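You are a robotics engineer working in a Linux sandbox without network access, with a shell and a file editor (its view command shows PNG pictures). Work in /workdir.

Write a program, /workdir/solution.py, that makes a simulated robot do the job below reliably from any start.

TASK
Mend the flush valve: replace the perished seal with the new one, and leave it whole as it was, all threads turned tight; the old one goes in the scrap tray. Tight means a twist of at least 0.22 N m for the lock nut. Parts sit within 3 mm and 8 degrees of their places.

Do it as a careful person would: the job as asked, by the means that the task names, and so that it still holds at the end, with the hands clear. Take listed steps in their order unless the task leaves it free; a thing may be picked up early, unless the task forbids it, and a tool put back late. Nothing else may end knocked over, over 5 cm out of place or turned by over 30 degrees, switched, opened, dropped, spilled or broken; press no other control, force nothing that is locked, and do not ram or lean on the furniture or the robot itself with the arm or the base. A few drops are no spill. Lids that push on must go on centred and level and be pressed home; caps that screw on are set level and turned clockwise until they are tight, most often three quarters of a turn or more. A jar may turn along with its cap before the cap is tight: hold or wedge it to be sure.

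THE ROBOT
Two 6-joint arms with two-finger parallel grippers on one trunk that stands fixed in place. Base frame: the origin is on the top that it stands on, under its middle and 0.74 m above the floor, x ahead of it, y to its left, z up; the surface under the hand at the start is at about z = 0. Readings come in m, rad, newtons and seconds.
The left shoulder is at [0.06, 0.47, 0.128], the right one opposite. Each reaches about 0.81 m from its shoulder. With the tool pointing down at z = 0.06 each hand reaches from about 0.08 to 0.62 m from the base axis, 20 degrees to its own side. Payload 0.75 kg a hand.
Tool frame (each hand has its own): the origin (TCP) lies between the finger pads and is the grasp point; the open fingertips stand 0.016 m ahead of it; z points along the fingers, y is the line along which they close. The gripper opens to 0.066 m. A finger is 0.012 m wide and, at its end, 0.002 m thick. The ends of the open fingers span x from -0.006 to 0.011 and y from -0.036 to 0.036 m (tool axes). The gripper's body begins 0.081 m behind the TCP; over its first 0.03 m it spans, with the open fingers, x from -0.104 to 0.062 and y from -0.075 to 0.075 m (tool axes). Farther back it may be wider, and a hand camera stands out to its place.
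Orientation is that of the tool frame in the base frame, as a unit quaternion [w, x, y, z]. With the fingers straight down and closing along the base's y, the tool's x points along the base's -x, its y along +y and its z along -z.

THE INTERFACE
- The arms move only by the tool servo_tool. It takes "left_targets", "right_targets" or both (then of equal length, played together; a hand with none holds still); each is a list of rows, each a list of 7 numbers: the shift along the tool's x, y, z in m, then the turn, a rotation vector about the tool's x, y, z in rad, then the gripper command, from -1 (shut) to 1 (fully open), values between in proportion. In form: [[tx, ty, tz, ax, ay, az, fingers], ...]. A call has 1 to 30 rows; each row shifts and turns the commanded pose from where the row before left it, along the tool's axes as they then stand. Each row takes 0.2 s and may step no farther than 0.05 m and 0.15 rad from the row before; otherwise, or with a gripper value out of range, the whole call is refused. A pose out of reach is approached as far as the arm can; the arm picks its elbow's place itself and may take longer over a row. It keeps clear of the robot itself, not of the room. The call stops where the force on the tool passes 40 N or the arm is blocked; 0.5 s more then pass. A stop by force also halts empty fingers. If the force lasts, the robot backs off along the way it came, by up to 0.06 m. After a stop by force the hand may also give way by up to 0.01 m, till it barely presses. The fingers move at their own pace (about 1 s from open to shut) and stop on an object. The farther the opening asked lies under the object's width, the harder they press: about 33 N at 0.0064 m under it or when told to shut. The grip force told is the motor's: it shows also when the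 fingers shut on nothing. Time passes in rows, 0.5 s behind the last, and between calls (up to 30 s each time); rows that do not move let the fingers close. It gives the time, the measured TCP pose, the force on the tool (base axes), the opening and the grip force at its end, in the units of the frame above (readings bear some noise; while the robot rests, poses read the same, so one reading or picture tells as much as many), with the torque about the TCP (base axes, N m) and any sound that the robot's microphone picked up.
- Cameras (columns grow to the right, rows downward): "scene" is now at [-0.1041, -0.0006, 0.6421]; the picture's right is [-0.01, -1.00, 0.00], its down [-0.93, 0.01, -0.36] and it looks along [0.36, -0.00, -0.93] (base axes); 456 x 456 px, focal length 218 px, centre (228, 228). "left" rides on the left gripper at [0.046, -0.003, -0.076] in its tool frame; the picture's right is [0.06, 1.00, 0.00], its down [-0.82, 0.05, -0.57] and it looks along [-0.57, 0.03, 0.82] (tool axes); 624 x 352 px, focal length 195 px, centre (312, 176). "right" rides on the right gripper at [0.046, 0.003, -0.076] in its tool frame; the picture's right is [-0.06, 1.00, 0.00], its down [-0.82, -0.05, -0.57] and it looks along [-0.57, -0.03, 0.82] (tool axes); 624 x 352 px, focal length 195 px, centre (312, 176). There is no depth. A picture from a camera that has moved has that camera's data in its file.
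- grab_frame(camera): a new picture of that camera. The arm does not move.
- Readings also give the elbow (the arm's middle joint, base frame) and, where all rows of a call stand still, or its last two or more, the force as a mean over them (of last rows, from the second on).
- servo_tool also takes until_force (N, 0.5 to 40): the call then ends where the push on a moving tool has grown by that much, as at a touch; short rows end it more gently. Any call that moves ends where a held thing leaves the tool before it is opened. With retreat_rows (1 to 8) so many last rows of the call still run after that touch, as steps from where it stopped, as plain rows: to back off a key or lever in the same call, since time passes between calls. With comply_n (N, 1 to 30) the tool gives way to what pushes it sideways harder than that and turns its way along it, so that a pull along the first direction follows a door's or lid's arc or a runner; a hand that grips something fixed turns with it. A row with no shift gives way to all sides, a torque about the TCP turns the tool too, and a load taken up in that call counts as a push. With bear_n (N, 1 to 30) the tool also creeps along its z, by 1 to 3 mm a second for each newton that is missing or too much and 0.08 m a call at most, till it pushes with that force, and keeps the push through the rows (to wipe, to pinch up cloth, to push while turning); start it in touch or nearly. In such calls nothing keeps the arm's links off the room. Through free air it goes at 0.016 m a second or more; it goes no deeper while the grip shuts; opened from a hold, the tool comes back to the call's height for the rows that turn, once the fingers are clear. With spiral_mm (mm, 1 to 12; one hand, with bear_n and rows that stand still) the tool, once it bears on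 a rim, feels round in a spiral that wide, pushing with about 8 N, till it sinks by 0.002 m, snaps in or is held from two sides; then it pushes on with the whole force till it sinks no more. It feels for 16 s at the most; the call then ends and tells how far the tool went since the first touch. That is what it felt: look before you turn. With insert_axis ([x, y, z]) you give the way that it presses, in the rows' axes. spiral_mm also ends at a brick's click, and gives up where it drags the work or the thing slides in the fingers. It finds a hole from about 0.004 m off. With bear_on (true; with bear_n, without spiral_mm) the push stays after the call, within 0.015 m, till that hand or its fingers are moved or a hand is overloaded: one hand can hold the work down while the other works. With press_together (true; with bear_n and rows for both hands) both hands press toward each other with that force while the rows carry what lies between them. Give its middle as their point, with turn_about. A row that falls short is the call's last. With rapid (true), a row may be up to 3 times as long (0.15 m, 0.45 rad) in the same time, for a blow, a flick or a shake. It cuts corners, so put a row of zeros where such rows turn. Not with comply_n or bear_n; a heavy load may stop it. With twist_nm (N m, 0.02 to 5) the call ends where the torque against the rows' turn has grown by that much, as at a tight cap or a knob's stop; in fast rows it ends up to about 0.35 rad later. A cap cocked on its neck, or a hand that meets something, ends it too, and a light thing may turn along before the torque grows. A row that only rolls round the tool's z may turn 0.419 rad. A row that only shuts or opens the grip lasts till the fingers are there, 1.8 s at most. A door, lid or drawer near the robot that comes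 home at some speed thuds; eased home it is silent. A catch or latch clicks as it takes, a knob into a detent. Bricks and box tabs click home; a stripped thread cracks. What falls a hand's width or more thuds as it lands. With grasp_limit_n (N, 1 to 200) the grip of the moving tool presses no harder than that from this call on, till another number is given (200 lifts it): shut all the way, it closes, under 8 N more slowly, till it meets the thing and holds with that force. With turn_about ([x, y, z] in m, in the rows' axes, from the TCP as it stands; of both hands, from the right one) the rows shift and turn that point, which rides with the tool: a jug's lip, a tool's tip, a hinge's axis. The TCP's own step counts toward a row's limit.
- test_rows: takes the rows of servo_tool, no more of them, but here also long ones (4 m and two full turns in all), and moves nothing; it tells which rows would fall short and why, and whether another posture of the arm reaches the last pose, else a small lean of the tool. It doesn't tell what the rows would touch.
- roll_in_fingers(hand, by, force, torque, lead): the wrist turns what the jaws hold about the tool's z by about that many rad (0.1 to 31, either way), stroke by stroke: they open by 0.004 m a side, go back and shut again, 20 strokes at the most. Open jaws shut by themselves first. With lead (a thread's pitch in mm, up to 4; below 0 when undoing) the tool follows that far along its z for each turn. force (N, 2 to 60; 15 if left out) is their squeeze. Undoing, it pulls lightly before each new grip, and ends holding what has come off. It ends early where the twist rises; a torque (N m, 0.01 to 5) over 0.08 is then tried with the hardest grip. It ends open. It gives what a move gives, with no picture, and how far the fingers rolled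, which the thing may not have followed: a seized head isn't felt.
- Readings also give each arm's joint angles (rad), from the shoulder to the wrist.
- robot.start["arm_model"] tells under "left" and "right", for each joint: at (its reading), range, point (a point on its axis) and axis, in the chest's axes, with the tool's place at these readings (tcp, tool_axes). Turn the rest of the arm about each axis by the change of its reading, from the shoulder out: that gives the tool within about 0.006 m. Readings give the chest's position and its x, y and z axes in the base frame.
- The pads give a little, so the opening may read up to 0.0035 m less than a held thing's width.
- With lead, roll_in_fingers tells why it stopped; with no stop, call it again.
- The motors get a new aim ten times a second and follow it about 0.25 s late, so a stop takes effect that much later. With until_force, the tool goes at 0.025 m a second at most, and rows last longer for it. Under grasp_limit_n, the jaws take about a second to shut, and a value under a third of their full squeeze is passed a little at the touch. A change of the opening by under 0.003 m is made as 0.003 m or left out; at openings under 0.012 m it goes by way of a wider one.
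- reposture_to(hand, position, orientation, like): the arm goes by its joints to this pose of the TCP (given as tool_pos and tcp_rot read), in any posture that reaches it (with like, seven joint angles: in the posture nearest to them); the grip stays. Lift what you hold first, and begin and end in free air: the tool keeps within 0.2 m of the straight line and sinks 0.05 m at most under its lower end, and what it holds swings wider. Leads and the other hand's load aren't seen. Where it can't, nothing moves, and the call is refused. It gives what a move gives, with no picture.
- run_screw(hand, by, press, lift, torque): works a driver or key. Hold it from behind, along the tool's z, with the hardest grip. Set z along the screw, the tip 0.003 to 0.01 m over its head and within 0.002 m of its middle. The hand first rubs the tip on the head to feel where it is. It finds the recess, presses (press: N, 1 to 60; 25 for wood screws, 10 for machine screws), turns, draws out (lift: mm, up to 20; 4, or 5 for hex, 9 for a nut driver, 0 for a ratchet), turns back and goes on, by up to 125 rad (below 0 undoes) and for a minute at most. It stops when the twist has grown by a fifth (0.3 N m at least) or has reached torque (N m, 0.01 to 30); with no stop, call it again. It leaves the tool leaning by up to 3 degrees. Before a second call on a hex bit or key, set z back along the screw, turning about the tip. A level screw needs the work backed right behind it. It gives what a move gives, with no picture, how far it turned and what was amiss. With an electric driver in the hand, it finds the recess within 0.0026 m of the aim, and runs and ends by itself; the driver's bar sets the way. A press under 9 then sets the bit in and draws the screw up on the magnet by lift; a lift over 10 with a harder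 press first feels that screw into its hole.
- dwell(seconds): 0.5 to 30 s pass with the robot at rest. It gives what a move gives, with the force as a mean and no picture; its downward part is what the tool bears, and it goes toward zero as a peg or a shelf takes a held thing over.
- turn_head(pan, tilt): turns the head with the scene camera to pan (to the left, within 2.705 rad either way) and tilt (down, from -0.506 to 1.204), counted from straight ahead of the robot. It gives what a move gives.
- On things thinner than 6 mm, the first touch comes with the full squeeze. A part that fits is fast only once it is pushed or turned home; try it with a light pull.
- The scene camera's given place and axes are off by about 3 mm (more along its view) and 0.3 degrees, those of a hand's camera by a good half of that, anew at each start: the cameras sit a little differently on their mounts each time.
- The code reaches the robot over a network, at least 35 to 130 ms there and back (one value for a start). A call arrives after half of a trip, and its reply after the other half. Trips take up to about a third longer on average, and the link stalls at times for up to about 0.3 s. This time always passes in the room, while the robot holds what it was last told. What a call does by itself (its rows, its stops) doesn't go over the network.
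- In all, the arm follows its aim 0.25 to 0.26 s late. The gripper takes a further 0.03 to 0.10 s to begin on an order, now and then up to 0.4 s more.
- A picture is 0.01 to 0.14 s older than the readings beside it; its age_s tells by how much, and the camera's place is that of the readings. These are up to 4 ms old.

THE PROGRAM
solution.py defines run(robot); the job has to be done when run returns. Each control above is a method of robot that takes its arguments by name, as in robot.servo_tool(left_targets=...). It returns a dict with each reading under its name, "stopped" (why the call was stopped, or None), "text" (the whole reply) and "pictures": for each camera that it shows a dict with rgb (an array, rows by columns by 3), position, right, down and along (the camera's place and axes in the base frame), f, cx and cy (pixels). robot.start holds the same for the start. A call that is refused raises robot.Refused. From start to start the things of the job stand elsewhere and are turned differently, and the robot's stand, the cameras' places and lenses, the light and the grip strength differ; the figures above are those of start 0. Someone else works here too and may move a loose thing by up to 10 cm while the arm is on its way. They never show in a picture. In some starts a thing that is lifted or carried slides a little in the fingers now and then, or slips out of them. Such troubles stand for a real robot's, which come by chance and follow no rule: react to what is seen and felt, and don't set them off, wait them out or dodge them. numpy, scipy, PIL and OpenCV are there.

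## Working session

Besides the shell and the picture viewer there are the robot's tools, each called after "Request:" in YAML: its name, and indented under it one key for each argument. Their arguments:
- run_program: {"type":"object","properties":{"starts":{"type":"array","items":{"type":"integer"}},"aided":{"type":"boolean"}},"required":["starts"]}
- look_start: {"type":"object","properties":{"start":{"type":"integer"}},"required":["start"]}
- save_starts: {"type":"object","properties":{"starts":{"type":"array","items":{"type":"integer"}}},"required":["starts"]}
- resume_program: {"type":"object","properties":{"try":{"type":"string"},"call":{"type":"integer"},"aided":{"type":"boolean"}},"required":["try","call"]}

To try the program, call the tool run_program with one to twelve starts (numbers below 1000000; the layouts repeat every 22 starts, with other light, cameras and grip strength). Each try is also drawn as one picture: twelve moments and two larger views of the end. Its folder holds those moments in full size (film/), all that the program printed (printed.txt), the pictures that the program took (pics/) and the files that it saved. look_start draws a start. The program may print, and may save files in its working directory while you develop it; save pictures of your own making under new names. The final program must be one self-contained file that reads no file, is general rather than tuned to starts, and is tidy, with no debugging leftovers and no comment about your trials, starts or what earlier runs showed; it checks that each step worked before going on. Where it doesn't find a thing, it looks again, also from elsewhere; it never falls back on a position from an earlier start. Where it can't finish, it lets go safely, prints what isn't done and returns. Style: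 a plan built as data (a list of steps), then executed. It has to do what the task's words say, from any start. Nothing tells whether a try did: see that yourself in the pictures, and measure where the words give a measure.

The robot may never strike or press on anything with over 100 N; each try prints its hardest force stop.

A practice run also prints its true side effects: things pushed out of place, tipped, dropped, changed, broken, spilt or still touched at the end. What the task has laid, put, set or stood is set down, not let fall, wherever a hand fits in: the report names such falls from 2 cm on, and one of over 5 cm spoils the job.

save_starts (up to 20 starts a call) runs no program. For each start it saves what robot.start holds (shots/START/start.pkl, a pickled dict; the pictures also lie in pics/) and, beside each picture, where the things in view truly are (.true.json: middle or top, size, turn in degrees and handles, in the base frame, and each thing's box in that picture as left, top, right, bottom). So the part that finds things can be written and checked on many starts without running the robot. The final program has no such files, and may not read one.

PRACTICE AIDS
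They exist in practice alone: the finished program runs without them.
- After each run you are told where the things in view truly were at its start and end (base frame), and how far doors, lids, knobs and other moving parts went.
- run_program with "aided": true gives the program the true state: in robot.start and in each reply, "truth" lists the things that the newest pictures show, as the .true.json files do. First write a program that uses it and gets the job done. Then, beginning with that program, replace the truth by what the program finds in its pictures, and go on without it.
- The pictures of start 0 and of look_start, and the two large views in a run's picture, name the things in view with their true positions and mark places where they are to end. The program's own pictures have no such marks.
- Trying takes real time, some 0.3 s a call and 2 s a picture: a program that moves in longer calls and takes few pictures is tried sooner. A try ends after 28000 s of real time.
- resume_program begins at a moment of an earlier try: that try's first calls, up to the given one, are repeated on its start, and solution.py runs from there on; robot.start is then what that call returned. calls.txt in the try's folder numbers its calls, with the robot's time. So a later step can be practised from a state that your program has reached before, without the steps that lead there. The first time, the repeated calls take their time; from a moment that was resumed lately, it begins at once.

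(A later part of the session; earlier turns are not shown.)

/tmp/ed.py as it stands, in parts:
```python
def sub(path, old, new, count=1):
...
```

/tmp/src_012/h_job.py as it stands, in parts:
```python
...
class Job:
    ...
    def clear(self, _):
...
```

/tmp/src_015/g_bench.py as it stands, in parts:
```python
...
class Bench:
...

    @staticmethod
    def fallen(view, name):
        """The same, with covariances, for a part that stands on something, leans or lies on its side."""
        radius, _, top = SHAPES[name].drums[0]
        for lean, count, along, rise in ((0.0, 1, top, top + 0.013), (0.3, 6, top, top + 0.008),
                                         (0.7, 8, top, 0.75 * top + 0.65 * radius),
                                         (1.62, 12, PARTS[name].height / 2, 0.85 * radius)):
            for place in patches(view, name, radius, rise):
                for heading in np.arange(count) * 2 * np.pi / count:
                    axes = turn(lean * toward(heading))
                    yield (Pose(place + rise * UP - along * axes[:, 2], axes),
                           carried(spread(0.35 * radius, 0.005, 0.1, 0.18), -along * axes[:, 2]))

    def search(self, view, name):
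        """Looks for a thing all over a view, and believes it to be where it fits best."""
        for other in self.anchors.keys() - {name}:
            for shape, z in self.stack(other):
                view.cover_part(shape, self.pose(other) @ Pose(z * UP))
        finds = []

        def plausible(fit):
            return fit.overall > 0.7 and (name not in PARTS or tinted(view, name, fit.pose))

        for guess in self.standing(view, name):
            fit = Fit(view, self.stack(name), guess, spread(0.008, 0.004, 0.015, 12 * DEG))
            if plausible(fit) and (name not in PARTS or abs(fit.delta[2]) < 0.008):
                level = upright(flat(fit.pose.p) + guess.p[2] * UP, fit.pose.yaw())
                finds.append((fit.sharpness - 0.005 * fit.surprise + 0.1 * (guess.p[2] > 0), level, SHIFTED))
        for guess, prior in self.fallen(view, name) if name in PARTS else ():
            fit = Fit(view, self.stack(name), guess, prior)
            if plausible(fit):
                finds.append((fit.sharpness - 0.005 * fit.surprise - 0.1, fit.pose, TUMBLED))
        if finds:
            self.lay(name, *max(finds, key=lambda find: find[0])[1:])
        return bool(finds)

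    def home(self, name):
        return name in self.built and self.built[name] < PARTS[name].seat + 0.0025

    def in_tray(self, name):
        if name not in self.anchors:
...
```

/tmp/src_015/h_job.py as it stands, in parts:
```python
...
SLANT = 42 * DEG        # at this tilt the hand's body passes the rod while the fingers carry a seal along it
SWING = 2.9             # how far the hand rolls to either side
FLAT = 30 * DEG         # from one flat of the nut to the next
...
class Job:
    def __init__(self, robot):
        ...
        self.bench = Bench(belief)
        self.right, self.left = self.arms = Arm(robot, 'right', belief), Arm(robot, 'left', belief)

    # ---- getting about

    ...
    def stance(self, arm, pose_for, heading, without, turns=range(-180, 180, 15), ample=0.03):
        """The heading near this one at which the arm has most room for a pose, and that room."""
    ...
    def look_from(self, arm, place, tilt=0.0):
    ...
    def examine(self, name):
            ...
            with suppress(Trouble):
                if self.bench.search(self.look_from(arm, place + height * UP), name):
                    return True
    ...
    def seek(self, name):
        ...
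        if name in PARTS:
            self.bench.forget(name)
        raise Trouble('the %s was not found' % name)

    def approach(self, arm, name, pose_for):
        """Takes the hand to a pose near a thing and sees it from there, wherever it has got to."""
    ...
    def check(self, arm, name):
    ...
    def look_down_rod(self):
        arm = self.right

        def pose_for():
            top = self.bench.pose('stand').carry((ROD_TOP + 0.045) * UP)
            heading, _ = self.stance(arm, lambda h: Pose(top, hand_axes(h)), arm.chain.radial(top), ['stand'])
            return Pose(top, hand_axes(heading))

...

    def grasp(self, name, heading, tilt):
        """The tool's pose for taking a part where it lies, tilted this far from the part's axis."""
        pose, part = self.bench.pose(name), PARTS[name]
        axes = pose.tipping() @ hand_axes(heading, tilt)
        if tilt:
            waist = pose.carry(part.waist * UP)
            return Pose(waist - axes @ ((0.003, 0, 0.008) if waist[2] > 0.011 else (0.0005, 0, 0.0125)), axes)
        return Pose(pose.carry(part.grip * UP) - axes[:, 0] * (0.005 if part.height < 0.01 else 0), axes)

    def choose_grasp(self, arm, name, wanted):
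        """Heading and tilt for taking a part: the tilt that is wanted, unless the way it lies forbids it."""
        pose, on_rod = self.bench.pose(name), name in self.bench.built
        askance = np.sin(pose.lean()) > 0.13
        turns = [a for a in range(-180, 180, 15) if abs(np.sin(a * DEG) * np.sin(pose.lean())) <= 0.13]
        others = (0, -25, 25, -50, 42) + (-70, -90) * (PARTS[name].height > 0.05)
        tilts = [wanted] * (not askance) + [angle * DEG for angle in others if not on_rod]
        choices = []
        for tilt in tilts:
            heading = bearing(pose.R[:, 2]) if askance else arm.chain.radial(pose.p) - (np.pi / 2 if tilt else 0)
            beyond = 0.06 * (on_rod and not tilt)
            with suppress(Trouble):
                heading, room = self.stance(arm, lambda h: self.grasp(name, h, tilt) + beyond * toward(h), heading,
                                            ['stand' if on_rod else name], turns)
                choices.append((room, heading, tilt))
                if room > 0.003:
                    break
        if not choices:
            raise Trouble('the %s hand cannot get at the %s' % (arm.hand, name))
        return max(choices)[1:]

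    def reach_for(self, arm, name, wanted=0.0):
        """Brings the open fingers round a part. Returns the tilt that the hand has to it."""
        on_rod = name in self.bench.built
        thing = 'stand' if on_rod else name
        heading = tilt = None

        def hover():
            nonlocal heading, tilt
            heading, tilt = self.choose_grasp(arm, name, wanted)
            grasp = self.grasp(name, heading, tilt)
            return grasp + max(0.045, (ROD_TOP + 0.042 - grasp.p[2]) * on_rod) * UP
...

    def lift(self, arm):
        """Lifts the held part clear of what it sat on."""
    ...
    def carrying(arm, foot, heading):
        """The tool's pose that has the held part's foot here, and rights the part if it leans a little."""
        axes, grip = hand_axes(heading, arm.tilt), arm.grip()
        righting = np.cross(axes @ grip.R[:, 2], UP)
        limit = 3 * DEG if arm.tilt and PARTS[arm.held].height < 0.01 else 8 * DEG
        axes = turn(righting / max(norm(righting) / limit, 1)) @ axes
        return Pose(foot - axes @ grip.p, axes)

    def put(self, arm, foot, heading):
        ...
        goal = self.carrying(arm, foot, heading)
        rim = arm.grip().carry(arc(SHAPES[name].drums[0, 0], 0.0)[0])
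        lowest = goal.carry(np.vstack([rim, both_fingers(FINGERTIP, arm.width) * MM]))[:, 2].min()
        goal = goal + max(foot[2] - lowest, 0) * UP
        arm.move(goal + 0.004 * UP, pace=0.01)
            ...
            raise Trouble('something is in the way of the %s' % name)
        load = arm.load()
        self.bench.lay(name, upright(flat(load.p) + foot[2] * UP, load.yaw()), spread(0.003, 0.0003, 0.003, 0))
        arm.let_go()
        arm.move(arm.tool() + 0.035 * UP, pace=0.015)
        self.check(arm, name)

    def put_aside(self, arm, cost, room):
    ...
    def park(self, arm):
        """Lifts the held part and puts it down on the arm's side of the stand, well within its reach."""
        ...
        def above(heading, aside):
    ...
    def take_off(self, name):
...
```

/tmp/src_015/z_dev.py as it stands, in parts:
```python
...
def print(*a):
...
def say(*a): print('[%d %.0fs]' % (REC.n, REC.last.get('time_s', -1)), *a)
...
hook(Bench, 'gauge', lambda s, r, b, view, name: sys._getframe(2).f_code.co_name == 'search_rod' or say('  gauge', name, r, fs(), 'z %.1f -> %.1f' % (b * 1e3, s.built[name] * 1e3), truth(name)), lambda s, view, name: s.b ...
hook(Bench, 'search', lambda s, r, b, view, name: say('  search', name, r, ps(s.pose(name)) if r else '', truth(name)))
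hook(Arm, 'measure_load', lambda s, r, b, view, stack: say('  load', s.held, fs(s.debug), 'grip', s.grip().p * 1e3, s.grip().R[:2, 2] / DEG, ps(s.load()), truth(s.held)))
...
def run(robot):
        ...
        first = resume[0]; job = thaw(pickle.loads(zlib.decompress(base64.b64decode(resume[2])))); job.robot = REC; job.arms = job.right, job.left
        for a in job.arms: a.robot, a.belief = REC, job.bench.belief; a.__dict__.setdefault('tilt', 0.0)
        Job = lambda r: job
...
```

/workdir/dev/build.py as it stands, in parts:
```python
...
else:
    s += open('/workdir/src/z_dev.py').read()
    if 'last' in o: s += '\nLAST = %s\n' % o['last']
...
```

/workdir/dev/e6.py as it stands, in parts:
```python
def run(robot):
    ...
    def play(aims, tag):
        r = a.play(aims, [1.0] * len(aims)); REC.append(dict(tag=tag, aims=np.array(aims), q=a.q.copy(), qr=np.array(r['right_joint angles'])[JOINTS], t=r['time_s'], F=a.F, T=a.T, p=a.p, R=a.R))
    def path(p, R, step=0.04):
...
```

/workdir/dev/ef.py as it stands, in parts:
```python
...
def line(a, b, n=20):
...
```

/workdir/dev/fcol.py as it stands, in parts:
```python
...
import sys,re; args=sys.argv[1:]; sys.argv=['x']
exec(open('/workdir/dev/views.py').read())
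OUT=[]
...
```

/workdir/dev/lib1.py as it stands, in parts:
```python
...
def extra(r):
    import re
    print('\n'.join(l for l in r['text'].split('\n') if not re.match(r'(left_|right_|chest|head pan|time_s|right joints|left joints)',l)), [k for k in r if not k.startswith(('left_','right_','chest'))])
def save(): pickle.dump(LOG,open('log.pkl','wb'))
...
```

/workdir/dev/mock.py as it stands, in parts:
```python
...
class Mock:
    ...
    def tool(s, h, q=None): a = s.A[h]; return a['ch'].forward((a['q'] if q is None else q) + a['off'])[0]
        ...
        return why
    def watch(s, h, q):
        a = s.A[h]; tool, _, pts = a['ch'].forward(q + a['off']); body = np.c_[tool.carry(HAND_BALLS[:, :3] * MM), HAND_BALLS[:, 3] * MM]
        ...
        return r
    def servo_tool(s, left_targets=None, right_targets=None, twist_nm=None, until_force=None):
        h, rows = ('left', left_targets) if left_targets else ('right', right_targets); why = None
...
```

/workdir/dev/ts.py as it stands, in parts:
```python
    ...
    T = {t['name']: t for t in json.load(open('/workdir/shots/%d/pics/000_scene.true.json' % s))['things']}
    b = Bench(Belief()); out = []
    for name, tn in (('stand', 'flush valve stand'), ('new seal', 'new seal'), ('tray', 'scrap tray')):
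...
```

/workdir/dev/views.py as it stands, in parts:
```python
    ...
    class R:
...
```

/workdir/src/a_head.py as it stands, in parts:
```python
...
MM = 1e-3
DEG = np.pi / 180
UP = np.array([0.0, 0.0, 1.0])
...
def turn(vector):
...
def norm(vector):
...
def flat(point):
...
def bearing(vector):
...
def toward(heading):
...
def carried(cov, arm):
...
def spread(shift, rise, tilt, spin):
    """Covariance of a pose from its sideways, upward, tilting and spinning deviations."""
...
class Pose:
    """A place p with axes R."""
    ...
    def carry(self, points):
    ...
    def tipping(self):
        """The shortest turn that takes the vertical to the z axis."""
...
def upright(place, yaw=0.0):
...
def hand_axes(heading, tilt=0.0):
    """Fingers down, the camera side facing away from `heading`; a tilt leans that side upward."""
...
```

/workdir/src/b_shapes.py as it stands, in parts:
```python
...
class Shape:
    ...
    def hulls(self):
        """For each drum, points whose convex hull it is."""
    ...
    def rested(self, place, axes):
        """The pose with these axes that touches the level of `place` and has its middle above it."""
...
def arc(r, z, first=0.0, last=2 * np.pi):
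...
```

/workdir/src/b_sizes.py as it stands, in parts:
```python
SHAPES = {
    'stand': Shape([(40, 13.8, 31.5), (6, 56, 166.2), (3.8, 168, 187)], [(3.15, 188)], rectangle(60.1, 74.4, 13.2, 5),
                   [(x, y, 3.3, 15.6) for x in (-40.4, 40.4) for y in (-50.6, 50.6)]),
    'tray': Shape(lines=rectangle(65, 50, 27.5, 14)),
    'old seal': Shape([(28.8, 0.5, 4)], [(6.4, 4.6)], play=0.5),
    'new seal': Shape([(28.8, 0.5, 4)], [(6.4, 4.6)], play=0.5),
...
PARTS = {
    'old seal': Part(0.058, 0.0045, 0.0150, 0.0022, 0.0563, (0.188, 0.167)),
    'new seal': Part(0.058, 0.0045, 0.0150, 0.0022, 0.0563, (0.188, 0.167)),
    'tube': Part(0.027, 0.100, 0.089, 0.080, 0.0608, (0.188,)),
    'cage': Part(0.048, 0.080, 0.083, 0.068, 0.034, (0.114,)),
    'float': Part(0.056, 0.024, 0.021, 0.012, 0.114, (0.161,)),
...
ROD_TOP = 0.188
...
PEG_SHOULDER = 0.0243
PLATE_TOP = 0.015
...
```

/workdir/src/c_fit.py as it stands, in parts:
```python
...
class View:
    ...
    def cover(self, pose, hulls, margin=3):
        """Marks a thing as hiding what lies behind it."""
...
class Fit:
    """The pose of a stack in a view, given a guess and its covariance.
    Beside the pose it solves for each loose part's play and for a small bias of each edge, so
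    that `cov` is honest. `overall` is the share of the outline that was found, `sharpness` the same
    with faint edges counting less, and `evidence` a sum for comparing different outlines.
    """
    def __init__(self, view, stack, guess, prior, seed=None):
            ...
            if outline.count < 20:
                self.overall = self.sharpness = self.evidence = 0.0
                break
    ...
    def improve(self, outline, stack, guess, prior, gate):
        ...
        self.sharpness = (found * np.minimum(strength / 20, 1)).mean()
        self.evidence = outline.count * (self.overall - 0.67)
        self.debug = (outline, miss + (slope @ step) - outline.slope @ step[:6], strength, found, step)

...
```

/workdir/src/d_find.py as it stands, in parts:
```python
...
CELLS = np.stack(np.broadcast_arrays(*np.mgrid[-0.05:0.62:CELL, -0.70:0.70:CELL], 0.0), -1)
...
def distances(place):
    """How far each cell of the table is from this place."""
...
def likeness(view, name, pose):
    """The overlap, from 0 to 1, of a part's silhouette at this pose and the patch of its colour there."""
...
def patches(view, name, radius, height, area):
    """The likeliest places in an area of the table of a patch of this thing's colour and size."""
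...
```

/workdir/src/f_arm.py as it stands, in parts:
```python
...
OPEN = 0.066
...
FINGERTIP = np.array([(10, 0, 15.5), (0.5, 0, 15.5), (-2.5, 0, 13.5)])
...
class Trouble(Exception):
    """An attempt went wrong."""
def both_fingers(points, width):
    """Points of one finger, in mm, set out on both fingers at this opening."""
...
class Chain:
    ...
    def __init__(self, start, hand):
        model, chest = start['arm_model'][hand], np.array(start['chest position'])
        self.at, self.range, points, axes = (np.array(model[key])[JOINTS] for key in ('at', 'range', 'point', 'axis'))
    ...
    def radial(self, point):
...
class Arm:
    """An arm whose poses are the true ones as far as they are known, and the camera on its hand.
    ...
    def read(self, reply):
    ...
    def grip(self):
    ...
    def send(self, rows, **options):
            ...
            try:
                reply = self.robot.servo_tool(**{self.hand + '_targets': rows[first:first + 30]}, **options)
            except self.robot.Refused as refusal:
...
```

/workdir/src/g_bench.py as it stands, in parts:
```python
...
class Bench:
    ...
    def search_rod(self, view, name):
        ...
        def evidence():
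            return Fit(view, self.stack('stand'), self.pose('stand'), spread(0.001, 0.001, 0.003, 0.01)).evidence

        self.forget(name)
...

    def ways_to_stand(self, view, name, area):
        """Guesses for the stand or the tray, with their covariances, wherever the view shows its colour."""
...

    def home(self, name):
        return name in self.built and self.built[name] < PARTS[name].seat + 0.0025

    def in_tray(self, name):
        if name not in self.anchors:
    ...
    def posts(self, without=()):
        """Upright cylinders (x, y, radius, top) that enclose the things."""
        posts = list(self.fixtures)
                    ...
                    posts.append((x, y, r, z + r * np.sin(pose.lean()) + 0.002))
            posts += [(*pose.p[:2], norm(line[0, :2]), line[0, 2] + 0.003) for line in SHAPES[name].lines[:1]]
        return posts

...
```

```bash
cd /workdir; cat > /tmp/t3.py <<'EOF'
import sys; sys.argv=['x']
exec(open('/workdir/dev/views.py').read())
d=pickle.load(open('/workdir/runs/015_start0/rec.pkl','rb'))
for c in (255,257,259): n,k,r=d['log'][c-1]; print(c,n,r['text'][:420].replace('\n',' | '),r['right_joint angles'])
print(d['start']['arm_model']['right']['range'])
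import re,collections
C=collections.Counter()
for f in glob.glob('/workdir/runs/01[345]*/rec.pkl'):
    for i,(n,k,r) in enumerate(pickle.load(open(f,'rb'))['log']):
        l=r.get('text','').split('\n')[0]
        if n=='servo_tool' and ('reach' in l or 'short' in l or 'itself' in l): C[f.split('/')[-2],re.sub(r'[\d.]+','N',l)[:150]]+=1
for k,v in sorted(C.items()): print(v,k)
EOF
python3 /tmp/t3.py
```

```text
255 servo_tool time_s: 378.3 | left_tool_pos: [0.3, 0.4691, 0.3236] | left_tcp_rot: [-0.008, 0.001, 1.0, 0.001] | left_contact_force: [1.0, 0.7, 0.3] | left_ft_torque: [0.0, 0.04, 0.02] | left_grip_width: 0.066 | left_grip_force: 0.1 | left_joint angles: [0.005, -0.335, 0.0, 1.592, -0.002, 1.901, 0.002] | left_elbow: [0.0179, 0.47, 0.431] | right_tool_pos: [0.2113, -0.4573, 0.0691] | right_tcp_rot: [-0.134, 0.576, 0.797, 0.124] | right_contact_force: [2 [-0.337, -0.435, 0.0, 2.608, 0.342, 1.185, 0.749]
257 servo_tool time_s: 379.2 | left_tool_pos: [0.3, 0.4691, 0.3236] | left_tcp_rot: [-0.008, 0.001, 1.0, 0.001] | left_contact_force: [0.4, -0.2, 0.1] | left_ft_torque: [0.01, 0.02, -0.02] | left_grip_width: 0.066 | left_grip_force: 0.3 | left_joint angles: [0.005, -0.335, 0.0, 1.592, -0.002, 1.901, 0.002] | left_elbow: [0.0179, 0.47, 0.431] | right_tool_pos: [0.2111, -0.4572, 0.069] | right_tcp_rot: [-0.135, 0.576, 0.797, 0.125] | right_contact_force:  [-0.339, -0.435, 0.0, 2.608, 0.342, 1.185, 0.749]
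259 servo_tool time_s: 380.1 | left_tool_pos: [0.3, 0.4691, 0.3236] | left_tcp_rot: [-0.008, 0.001, 1.0, 0.001] | left_contact_force: [0.4, -0.3, -0.4] | left_ft_torque: [-0.03, 0.02, 0.01] | left_grip_width: 0.066 | left_grip_force: 0.1 | left_joint angles: [0.005, -0.335, 0.0, 1.592, -0.002, 1.901, 0.002] | left_elbow: [0.0179, 0.47, 0.431] | right_tool_pos: [0.211, -0.4572, 0.069] | right_tcp_rot: [-0.135, 0.576, 0.797, 0.125] | right_contact_force:  [-0.339, -0.435, 0.0, 2.608, 0.342, 1.185, 0.749]
[[-3.05433, 3.05433], [-1.81514, 1.22173], [0.0, 0.0], [0.03491, 3.10669], [-3.05433, 3.05433], [-1.8326, 2.19911], [-3.05433, 3.05433]]
```

```bash
cd /workdir; cat > /tmp/t3.py <<'EOF'
import sys; sys.argv=['x']
exec(open('/workdir/dev/views.py').read())
d=pickle.load(open('/workdir/runs/015_start0/rec.pkl','rb'))
n,k,r=d['log'][256]; print(r['text'].split('head pan')[-1][:900]); print(np.array(k['right_targets'])*1e3)
import re,collections
C=collections.Counter(); Q=[]
for f in glob.glob('/workdir/runs/01[345]*/rec.pkl'):
    for i,(n,k,r) in enumerate(pickle.load(open(f,'rb'))['log']):
        for l in r.get('text','').split('\n'):
            if n=='servo_tool' and ('reach' in l or 'short' in l or 'itself' in l): C[f.split('/')[-2],re.sub(r'[\d.]+','N',l)[:150]]+=1
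        if n=='servo_tool' and '015' not in f and 'right_targets' in k: Q.append(r['right_joint angles'])
for k,v in sorted(C.items()): print(v,k)
print(np.percentile(Q,[0,1,50,99,100],axis=0))
EOF
python3 /tmp/t3.py
```

```text
, tilt: [0.0, 1.201]
[[ -2.84   2.06   4.9  -19.77 -87.51  84.71 727.27]
 [ -2.55   0.8    6.76  -8.22 -71.3  100.14 727.27]
 [ -1.94   1.     6.91  -8.19 -70.98 100.17 727.27]]
1 ('013_start2', "right hand out of reach, approached as far as the arm can: row N (row N: the arm would meet the robot's body; short by N m and N rad)")
27 ('015_start0', "right hand out of reach, approached as far as the arm can: row N (row N: the arm would meet the robot's body; short by N m and N rad)")
[[-1.51 -0.68  0.    0.48 -0.14  0.72 -3.  ]
 [-0.27 -0.34  0.    1.07 -0.08  0.76 -2.9 ]
 [ 1.36 -0.11  0.    1.83 -0.01  1.43  0.75]
 [ 1.68  0.86  0.    2.56  0.91  1.88  2.9 ]
 [ 1.94  1.14  0.    2.62  1.11  2.06  2.92]]
```

```bash
cd /workdir; for m in "c['sh']*.5+c['ov']*.5+c['like']-.005*c['su']-.1*(c['lean']>0)-.03*(c['level']>.01)+.12*np.log(c['n']+1)" "c['sh']*.5+c['like']-.005*c['su']-.1*(c['lean']>0)-.03*(c['level']>.01)+.1*np.sqrt(c['n'])*(c['ov']-.5)" "c['sh']+c['like']-.005*c['su']-.1*(c['lean']>0)-.03*(c['level']>.01)+.15*np.log(c['n']+1)"; do python3 dev/fev.py "$m-5*(c['ov']<.7 or c['like']<.4)" /tmp/f[abc].pkl > /tmp/ev.txt; cut -c1-3 /tmp/ev.txt | sort | uniq -c | tr '\n' ' '; echo; grep BAD /tmp/ev.txt | grep -v 'B -' | grep -v " i " | cut -c5- ; done; grep '^ok' /tmp/ev.txt | grep "G -" | grep " e " | cut -c5-100
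```

```text
     91 --       13 BAD     110 ok  
55 254 r e tube t98 z20 | G none | B 1.45 L 98 z 0 ov0.72 sh0.56 su31 li0.49 n114 d902
512 232 l e cage t110 z36 | G 1.76 L111 z 0 ov0.71 sh0.53 su 8 li0.68 n143 | B 1.99 L111 z 0 ov0.93 sh0.67 su 7 li0.78 n 92 d25
512 266 l e cage t110 z36 | G 1.83 L111 z 0 ov0.74 sh0.55 su 4 li0.71 n145 | B 2.04 L111 z 0 ov0.96 sh0.67 su 6 li0.81 n 92 d27
512 295 s e tube t64 z46 | G -3.38 L  0 z 0 ov0.55 sh0.44 su 2 li0.52 n162 | B 1.74 L 98 z 0 ov0.79 sh0.57 su 3 li0.58 n132 d91
512 297 r e tube t64 z46 | G none | B 1.29 L 40 z 0 ov0.73 sh0.22 su11 li0.42 n 93 d350
     91 --       15 BAD     108 ok  
55 254 r e tube t98 z20 | G none | B 0.75 L 98 z 0 ov0.72 sh0.56 su31 li0.49 n114 d902
512 232 l e cage t110 z36 | G 1.06 L111 z 0 ov0.71 sh0.53 su 8 li0.68 n143 | B 1.40 L111 z 0 ov0.93 sh0.67 su 7 li0.78 n 92 d25
512 266 l e cage t110 z36 | G 1.15 L111 z 0 ov0.74 sh0.55 su 4 li0.71 n145 | B 1.46 L111 z 0 ov0.96 sh0.67 su 6 li0.81 n 92 d27
512 295 s e tube t64 z46 | G -4.20 L  0 z 0 ov0.55 sh0.44 su 2 li0.52 n162 | B 1.09 L 98 z 0 ov0.79 sh0.57 su 3 li0.58 n132 d91
512 297 r e tube t64 z46 | G none | B 0.61 L 40 z 0 ov0.73 sh0.22 su11 li0.42 n 93 d350
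     91 --       13 BAD     110 ok  
55 254 r e tube t98 z20 | G none | B 1.51 L 98 z 0 ov0.72 sh0.56 su31 li0.49 n114 d902
512 232 l e cage t110 z36 | G 1.82 L111 z 0 ov0.71 sh0.53 su 8 li0.68 n143 | B 2.00 L111 z 0 ov0.93 sh0.67 su 7 li0.78 n 92 d25
512 266 l e cage t110 z36 | G 1.88 L111 z 0 ov0.74 sh0.55 su 4 li0.71 n145 | B 2.03 L111 z 0 ov0.96 sh0.67 su 6 li0.81 n 92 d27
512 295 s e tube t64 z46 | G -3.29 L  0 z 0 ov0.55 sh0.44 su 2 li0.52 n162 | B 1.78 L 98 z 0 ov0.75 sh0.64 su 3 li0.49 n163 d88
512 297 r e tube t64 z46 | G none | B 1.18 L 40 z 0 ov0.73 sh0.22 su11 li0.42 n 93 d350
```

```bash
cd /workdir; cat > /tmp/e12.py <<'EOF'
exec(open('/tmp/ed.py').read())
s = open('src/g_bench.py').read()
a, b = s.index('    def ways_to_stand(self'), s.index('    def home(self')
s = s[:a] + '''    @staticmethod
    def ways_to_stand(view, name, area):
        """Guesses (pose, covariance, merit) for the stand or the tray, wherever the view shows its colour."""
        steps = (-0.02, 0.0, 0.02) if name == 'stand' else (0.0,)
        for place in patches(view, name, 0.06, 0.014, area)[:2]:
            for x, y, yaw in product(steps, steps, np.arange(-90, 90, 22.5) * DEG):
                yield upright(place + (x, y, 0), yaw), spread(0.008, 0.004, 0.015, 12 * DEG), 0.0

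    def ways_to_lie(self, view, name, area):
        """The same for a part, which may also lean, lie on its side or be upside down, and be on the stand's plate."""
        shape = SHAPES[name]
        (radius, _, top), (neck, _, end) = shape.drums[[0, -1]]
        ways = [(0.0, 1, 0.015), (0.3, 6, 0.1), (0.7, 8, 0.1)]
        ways += [(np.pi / 2 + np.arctan2(radius - neck, end - top), 12, 0.05)] * int(end > 0.01)
        ways += [(np.pi, 1, 0.015)] * (name in ('head', 'cage'))
        levels = [(0.0, area, 0.0), (PLATE_TOP, area & (distances(self.pose('stand').p) < 0.09), -0.03)]
        levels += [(PEG_SHOULDER, area, 0.1)] * (name == 'new seal')
        for (level, there, merit), (lean, headings, play) in product(levels, ways):
            middle = shape.rested(level * UP, turn([lean, 0, 0])).carry((end / 2 if headings > 1 else top) * UP)
            prior = spread(max(0.008, 0.2 * end * np.sin(lean)), 0.003, play, 0.18)
            for place, k in product(patches(view, name, radius, middle[2], there)[:4], range(headings)):
                guess = shape.rested(place + level * UP, turn(lean * toward(2 * np.pi * k / headings)))
                yield guess, carried(prior, -end / 2 * guess.R[:, 2]), merit - 0.1 * (lean > 0)

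    def area(self, name):
        """Where a thing can be: a part of the valve only on what was bare table, or by the stand or in the tray."""
        if name in ('stand', 'tray', 'new seal'):
            return np.ones(CELLS.shape[:2], bool)
        return (self.room > 0) | (distances(self.pose('stand').p) < 0.2) | (distances(self.pose('tray').p) < 0.09)

    def search(self, view, name, area=True):
        """Looks for a thing all over a view, and believes it to be where it fits best."""
        for other in self.anchors.keys() - {name}:
            for shape, z in self.stack(other):
                view.cover(self.pose(other) @ Pose(z * UP), shape.hulls())
        ways = self.ways_to_lie if name in PARTS else self.ways_to_stand
        finds = []
        for guess, prior, merit in ways(view, name, area & self.area(name)):
            fit = Fit(view, self.stack(name), guess, prior)
            overlap = likeness(view, name, fit.pose) if name in PARTS and fit.overall > 0.7 else 0.0
            if fit.overall > 0.7 and (overlap > 0.35 or name not in PARTS):
                merit += overlap + (fit.overall + fit.sharpness) / 2 + 0.12 * np.log(fit.count) - 0.005 * fit.surprise
                finds.append((merit, guess, fit.pose))
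        if not finds:
            return False
        _, guess, pose = max(finds, key=lambda find: find[0])
        if guess.lean() > 0:
            self.lay(name, pose, TUMBLED)
        else:
            yaw = self.pose(name).yaw() if name in PARTS and name in self.anchors else pose.yaw()
            self.lay(name, upright(flat(pose.p) + guess.p[2] * UP, yaw), SHIFTED)
        return True

''' + s[b:]
open('src/g_bench.py', 'w').write(s)
sub('src/g_bench.py', '''    def in_tray(self, name):''', '''    def ground(self, name):
        """The height of the wide, level surface under a part, which the fingertips have to stay above."""
        lowest = self.pose(name).carry(np.vstack(SHAPES[name].hulls()))[:, 2].min()
        return PLATE_TOP if abs(lowest - PLATE_TOP) < 0.005 else 0.0

    def in_tray(self, name):''')
sub('src/g_bench.py', '''            posts += [(*pose.p[:2], norm(line[0, :2]), line[0, 2] + 0.003) for line in SHAPES[name].lines[:1]]
''', '''            for start, end in SHAPES[name].lines:
                posts += [(x, y, 0.004, z + 0.002) for x, y, z in pose.carry(np.linspace(start, end, 10))]
''')
sub('src/g_bench.py', '"""Upright cylinders (x, y, radius, top) that enclose the things."""', '"""Upright cylinders (x, y, radius, top) that enclose the round things and fence the square ones."""')
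sub('src/c_fit.py', "        self.evidence = outline.count * (self.overall - 0.67)\n", "        self.count = outline.count\n")
sub('src/c_fit.py', "self.overall = self.sharpness = self.evidence = 0.0", "self.overall = self.sharpness = self.count = 0")
sub('src/c_fit.py', '''is the share of the outline that was found, `sharpness` the same
    with faint edges counting less, and `evidence` a sum for comparing different outlines.''', '''is the share that was found of the outline's `count` points,
    and `sharpness` the same with faint edges counting less.''')
sub('src/g_bench.py', '''            return Fit(view, self.stack('stand'), self.pose('stand'), spread(0.001, 0.001, 0.003, 0.01)).evidence
''', '''            fit = Fit(view, self.stack('stand'), self.pose('stand'), spread(0.001, 0.001, 0.003, 0.01))
            return fit.count * (fit.overall - 0.67)
''')

sub('src/h_job.py', '''        self.right, self.left = self.arms = Arm(robot, 'right', belief), Arm(robot, 'left', belief)
''', '''        self.right, self.left = self.arms = Arm(robot, 'right', belief), Arm(robot, 'left', belief)
        self.tilts_tried = set()
''')
sub('src/h_job.py', "if self.bench.search(self.look_from(arm, place + height * UP), name):", "if self.bench.search(self.look_from(arm, place + height * UP), name, distances(place) < 0.12):")
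s = open('src/h_job.py').read()
a, b = s.index('    def grasp(self'), s.index('    def lift(self')
s = s[:a] + '''    def grasp(self, name, heading, tilt):
        """The tool's pose for taking a part where it lies, tilted this far from the part's axis."""
        pose, part = self.bench.pose(name), PARTS[name]
        axes = pose.tipping() @ hand_axes(heading, tilt)
        if tilt:
            waist = pose.carry(part.waist * UP)
            low = waist[2] - self.bench.ground(name) < 0.011
            return Pose(waist - axes @ ((0.0005, 0, 0.0125) if low else (0.003, 0, 0.008)), axes)
        return Pose(pose.carry(part.grip * UP) - axes[:, 0] * (0.005 if part.height < 0.01 else 0), axes)

    def choose_grasp(self, arm, name, wanted, shunned):
        """Heading and tilt for taking a part: the tilt that is wanted, unless the way it lies forbids it."""
        pose, on_rod = self.bench.pose(name), name in self.bench.built
        askance = pose.lean() > 0.13
        fingertips, floor = both_fingers(FINGERTIP, OPEN) * MM, self.bench.ground(name) - 0.0035
        others = sorted(np.array(TILTS + (-70, -90) * (PARTS[name].height > 0.05)) * DEG, key=shunned.__contains__)
        choices = []
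        for tilt in [wanted] * (not askance) + others * (not on_rod):
            heading = bearing(pose.R[:, 2]) if askance else arm.chain.radial(pose.p) - (np.pi / 2 if tilt else 0)
            turns = [a for a in range(-180, 180, 15) if not askance or abs(np.sin(a * DEG) * np.sin(pose.lean())) < 0.4
                     and self.grasp(name, heading + a * DEG, tilt).carry(fingertips)[:, 2].min() > floor]
            beyond = 0.06 * (on_rod and not tilt)
            with suppress(Trouble):
                heading, room = self.stance(arm, lambda h: self.grasp(name, h, tilt) + beyond * toward(h), heading,
                                            ['stand' if on_rod else name], turns)
                choices.append((room, heading, tilt))
                if room > 0.003:
                    break
        if not choices or max(choices)[0] < -0.008:
            raise Trouble('the %s hand cannot get at the %s' % (arm.hand, name))
        return max(choices)[1:]

    def reach_for(self, arm, name, wanted=0.0):
        """Brings the open fingers round a part. Returns the tilt that the hand has to it."""
        bench, on_rod, shunned = self.bench, name in self.bench.built, set(self.tilts_tried)
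        thing = 'stand' if on_rod else name
        heading = tilt = None

        def hover():
            nonlocal heading, tilt
            heading, tilt = self.choose_grasp(arm, name, wanted, shunned)
            self.tilts_tried.add(tilt)
            grasp = self.grasp(name, heading, tilt)
            return grasp + max(0.045, (ROD_TOP + 0.042 - grasp.p[2]) * on_rod) * UP

        arm.opening = min(PARTS[name].width + 0.03, OPEN)
        self.approach(arm, thing, hover)
        for height in (0.15, 0.08, 0.02) if on_rod and tilt else (0.025,):
            if self.grasp(name, heading, tilt).p[2] + height < arm.tool().p[2]:
                arm.move(self.grasp(name, heading, tilt) + height * UP, pace=0.02)
                self.check(arm, thing)
        goal = self.grasp(name, heading, tilt)
        if arm.move(goal, pace=0.012) or norm(arm.tool().p - goal.p) > 0.015:
            raise Trouble('the fingers do not get round the %s' % name)
        if bench.pose(name).carry(PARTS[name].waist * UP)[2] < bench.ground(name) + 0.0055 and 'seal' in name:
            arm.press(0.0015)
        else:
            self.check(arm, thing)
            arm.settle(self.grasp(name, heading, tilt), within=0.0008)
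        return tilt

    def seize(self, arm, name, wanted=0.0):
        if arm.held != name:
            tilt = self.reach_for(arm, name, wanted)
            arm.take(name, self.bench.pose(name), tilt)

    def pick(self, arm, name, tilt=0.0):
        """Takes a part at this tilt and lifts it. One that can only be taken otherwise is stood in the open first."""
        for _ in range(4):
            self.seize(arm, name, tilt)
            if arm.tilt == tilt:
                self.lift(arm)
                return
            self.park(arm)
        raise Trouble('the %s cannot be taken' % name)

''' + s[b:]
open('src/h_job.py', 'w').write(s)
sub('src/h_job.py', "SWING = 2.9 ", "TILTS = (0, -25, 25, -50, 42, -130)  # degrees, for parts that have fallen; the last is for one that is upside down\nSWING = 2.9 ")
sub('src/h_job.py', '''        bench.forget(name)
        if not self.on_rod(arm):''', '''        bench.forget(name)
        self.tilts_tried.clear()
        if not self.on_rod(arm):''')
sub('src/h_job.py', '''        axes, grip = hand_axes(heading, arm.tilt), arm.grip()
        righting''', '''        axes, grip = hand_axes(heading, arm.tilt), arm.grip()
        if arm.tilt < -2:   # held from below, it goes on its side to be taken anew
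            axes = hand_axes(heading, arm.tilt + np.pi / 2)
            return Pose(foot + PARTS[arm.held].width / 2 * UP - axes @ grip.p, axes)
        righting''')
sub('src/h_job.py', '''        rim = arm.grip().carry(arc(SHAPES[name].drums[0, 0], 0.0)[0])
        lowest = goal.carry(np.vstack([rim, both_fingers(FINGERTIP, arm.width) * MM]))[:, 2].min()
''', '''        rim = arm.grip().carry(arc(SHAPES[name].drums[0, 0], 0.0)[0])
        lowest = goal.carry(np.vstack([rim, both_fingers(FINGERTIP, arm.width) * MM]))[:, 2].min()
''')
sub('src/h_job.py', '''        load = arm.load()
        self.bench.lay(name, upright(flat(load.p) + foot[2] * UP, load.yaw()), spread(0.003, 0.0003, 0.003, 0))
''', '''        load = arm.load()
        if load.lean() < 1:
            self.bench.lay(name, upright(flat(load.p) + foot[2] * UP, load.yaw()), spread(0.003, 0.0003, 0.003, 0))
        else:
            self.bench.lay(name, load, TUMBLED)
''')
sub('src/h_job.py', '''        arm = self.right
        if arm.held != name:
            tilt = self.reach_for(arm, name)
            arm.take(name, self.bench.pose(name), tilt)
        self.park(arm)
''', '''        self.seize(self.right, name)
        self.park(self.right)
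        if self.bench.pose(name).lean() > 1:
            self.take_off(name)
''')
sub('src/z_dev.py', "lambda s, r, b, view, name: say('  search', name", "lambda s, r, b, view, name, *a: say('  search', name")
sub('src/z_dev.py', "a.__dict__.setdefault('tilt', 0.0)", "job.__dict__.setdefault('tilts_tried', set())")
sub('dev/mock.py', "def watch", "def watch")
EOF
python3 /tmp/e12.py; export OMP_NUM_THREADS=1 OPENBLAS_NUM_THREADS=1; sed -i 's/b = Bench(Belief()); out = \[\]/b = Bench(Belief()); b.room = elbow_room(v); out = []/' dev/ts.py; python3 dev/ts.py > /tmp/ts.txt 2>&1 & python3 dev/mock.py 0,12 slips="{'tube':[0.01,9,0.1],'new seal':[0.05],'nut':[9,9,9,9,9,9,9,9,9,9,9,0.3]}" 2>&1 | grep -v '^\['; python3 dev/mock.py 3 last=9 extra=/tmp/drop1.py 2>&1 | grep -v '^\[' ; wait; grep -c z24 /tmp/ts.txt; cut -c1-200 /tmp/ts.txt | awk 'NR%4==0'; grep -E "FAIL|dy-?[1-9][0-9]" /tmp/ts.txt
```

```text
MOCK: tube fell 13 mm
While trying to take off the tube: the tube slipped out of the fingers.
MOCK: new seal fell 60 mm
While trying to put on the new seal: the new seal slipped out of the fingers.
MOCK: tube fell 49 mm
While trying to put on the tube: the tube slipped out of the fingers.
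The valve has its new seal and its nut is tight; the old seal is in the scrap tray.
RESULT 0 hard 6 t 594 mast 20@3 table 19@9 things 11@11 cage yaw -0 old seal [-0.4 -1.   3. ]
MOCK: tube fell 15 mm
While trying to take off the tube: the tube slipped out of the fingers.
MOCK: new seal fell 59 mm
While trying to put on the new seal: the new seal slipped out of the fingers.
MOCK: off-centre grasp new seal [-4.2  1.3  8.5]
MOCK: tube fell 51 mm
While trying to put on the tube: the tube slipped out of the fingers.
The valve has its new seal and its nut is tight; the old seal is in the scrap tray.
RESULT 12 hard 8 t 594 mast 35@14 table 15@9 things 10@9 cage yaw -121 old seal [-0.8 -1.1  3. ]
MOCK: nut fell 200 mm
While trying to unscrew the nut and take it off: the nut was dropped for practice.
MOCK: off-centre grasp nut [ 3.9 -0.5  6. ]
MOCK: head fell 106 mm
While trying to take off the head: the head was dropped for practice.
MOCK: float fell 102 mm
While trying to take off the float: the float was dropped for practice.
MOCK: cage fell 53 mm
While trying to take off the cage: the cage was dropped for practice.
MOCK: tube fell 74 mm
While trying to take off the tube: the tube was dropped for practice.
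MOCK: old seal fell 54 mm
While trying to put the old seal in the scrap tray: the old seal was dropped for practice.
The valve has its new seal and its nut is tight; the old seal is in the scrap tray.
RESULT 3 hard 6 t 370 mast 38@3 table 68@3 things -8@3 cage yaw -45 old seal [-0.9 -1.8  3. ] new seal [ 94. 216. -32.] tube [ 258.5 -283.6  -60.8] cage [ 295.2 -192.   -34. ] float [ 196.  -218.6 -114. ] head [ 220.1 -135.1 -153. ] nut [ 145.  -142.1 -173. ]
39
3 | stand e[ 2.6 -2.4] ov0.98 sh0.78 dy-0 other 0.87 0.68 | new seal e[-1.2 -1.2] ov1.00 sh0.93 z24 | tray e[-2.8 -1. ] ov1.00 sh0.99 dy1 other 0.43 0.28
7 | stand e[-2.  -2.8] ov0.96 sh0.79 dy-0 other 0.84 0.67 | new seal e[-4.  -0.7] ov1.00 sh0.91 z24 | tray e[-6.8 -0.8] ov1.00 sh0.99 dy0 other 0.66 0.46
11 | stand e[ 5.9 -4.3] ov0.98 sh0.87 dy0 other 0.88 0.74 | new seal e[ 0.5 -2.3] ov1.00 sh0.96 z24 | tray e[-1.7 -5.4] ov1.00 sh1.00 dy1 other 0.69 0.50
15 | stand e[2.8 0.8] ov0.96 sh0.79 dy0 other 0.85 0.68 | new seal e[2.4 2.1] ov1.00 sh0.92 z24 | tray e[-0.3  3.1] ov1.00 sh0.99 dy0 other 0.70 0.48
19 | stand e[ 6.8 -0.9] ov0.99 sh0.84 dy-0 other 0.88 0.73 | new seal e[4.1 0.4] ov1.00 sh0.95 z24 | tray e[ 1.6 -0.4] ov1.00 sh1.00 dy-1 other 0.81 0.54
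23 | stand e[5.9 1.9] ov0.98 sh0.83 dy0 other 0.87 0.71 | new seal e[2.5 3.3] ov1.00 sh0.97 z24 | tray e[0.8 3.1] ov1.00 sh1.00 dy0 other 0.80 0.54
27 | stand e[ 6.2 -5.4] ov0.99 sh0.75 dy-0 other 0.87 0.65 | new seal e[ 4.7 -3.6] ov1.00 sh0.90 z24 | tray e[ 1.2 -6.6] ov1.00 sh0.98 dy1 other 0.51 0.26
31 | stand e[2.7 2.4] ov0.98 sh0.81 dy-0 other 0.85 0.67 | new seal e[2.7 3.2] ov1.00 sh0.95 z24 | tray e[-0.1  3.6] ov1.00 sh1.00 dy0 other 0.67 0.49
35 | stand e[-1.2 -3.7] ov0.99 sh0.86 dy0 other 0.88 0.76 | new seal e[-5.1 -1.1] ov1.00 sh0.99 z24 | tray e[-8.1 -2.3] ov1.00 sh1.00 dy0 other 0.77 0.48
39 | stand e[1.9 2. ] ov0.98 sh0.84 dy0 other 0.88 0.73 | new seal e[-2.   3.6] ov1.00 sh0.99 z24 | tray e[-3.5  2.7] ov1.00 sh0.99 dy-0 other 0.63 0.48
```

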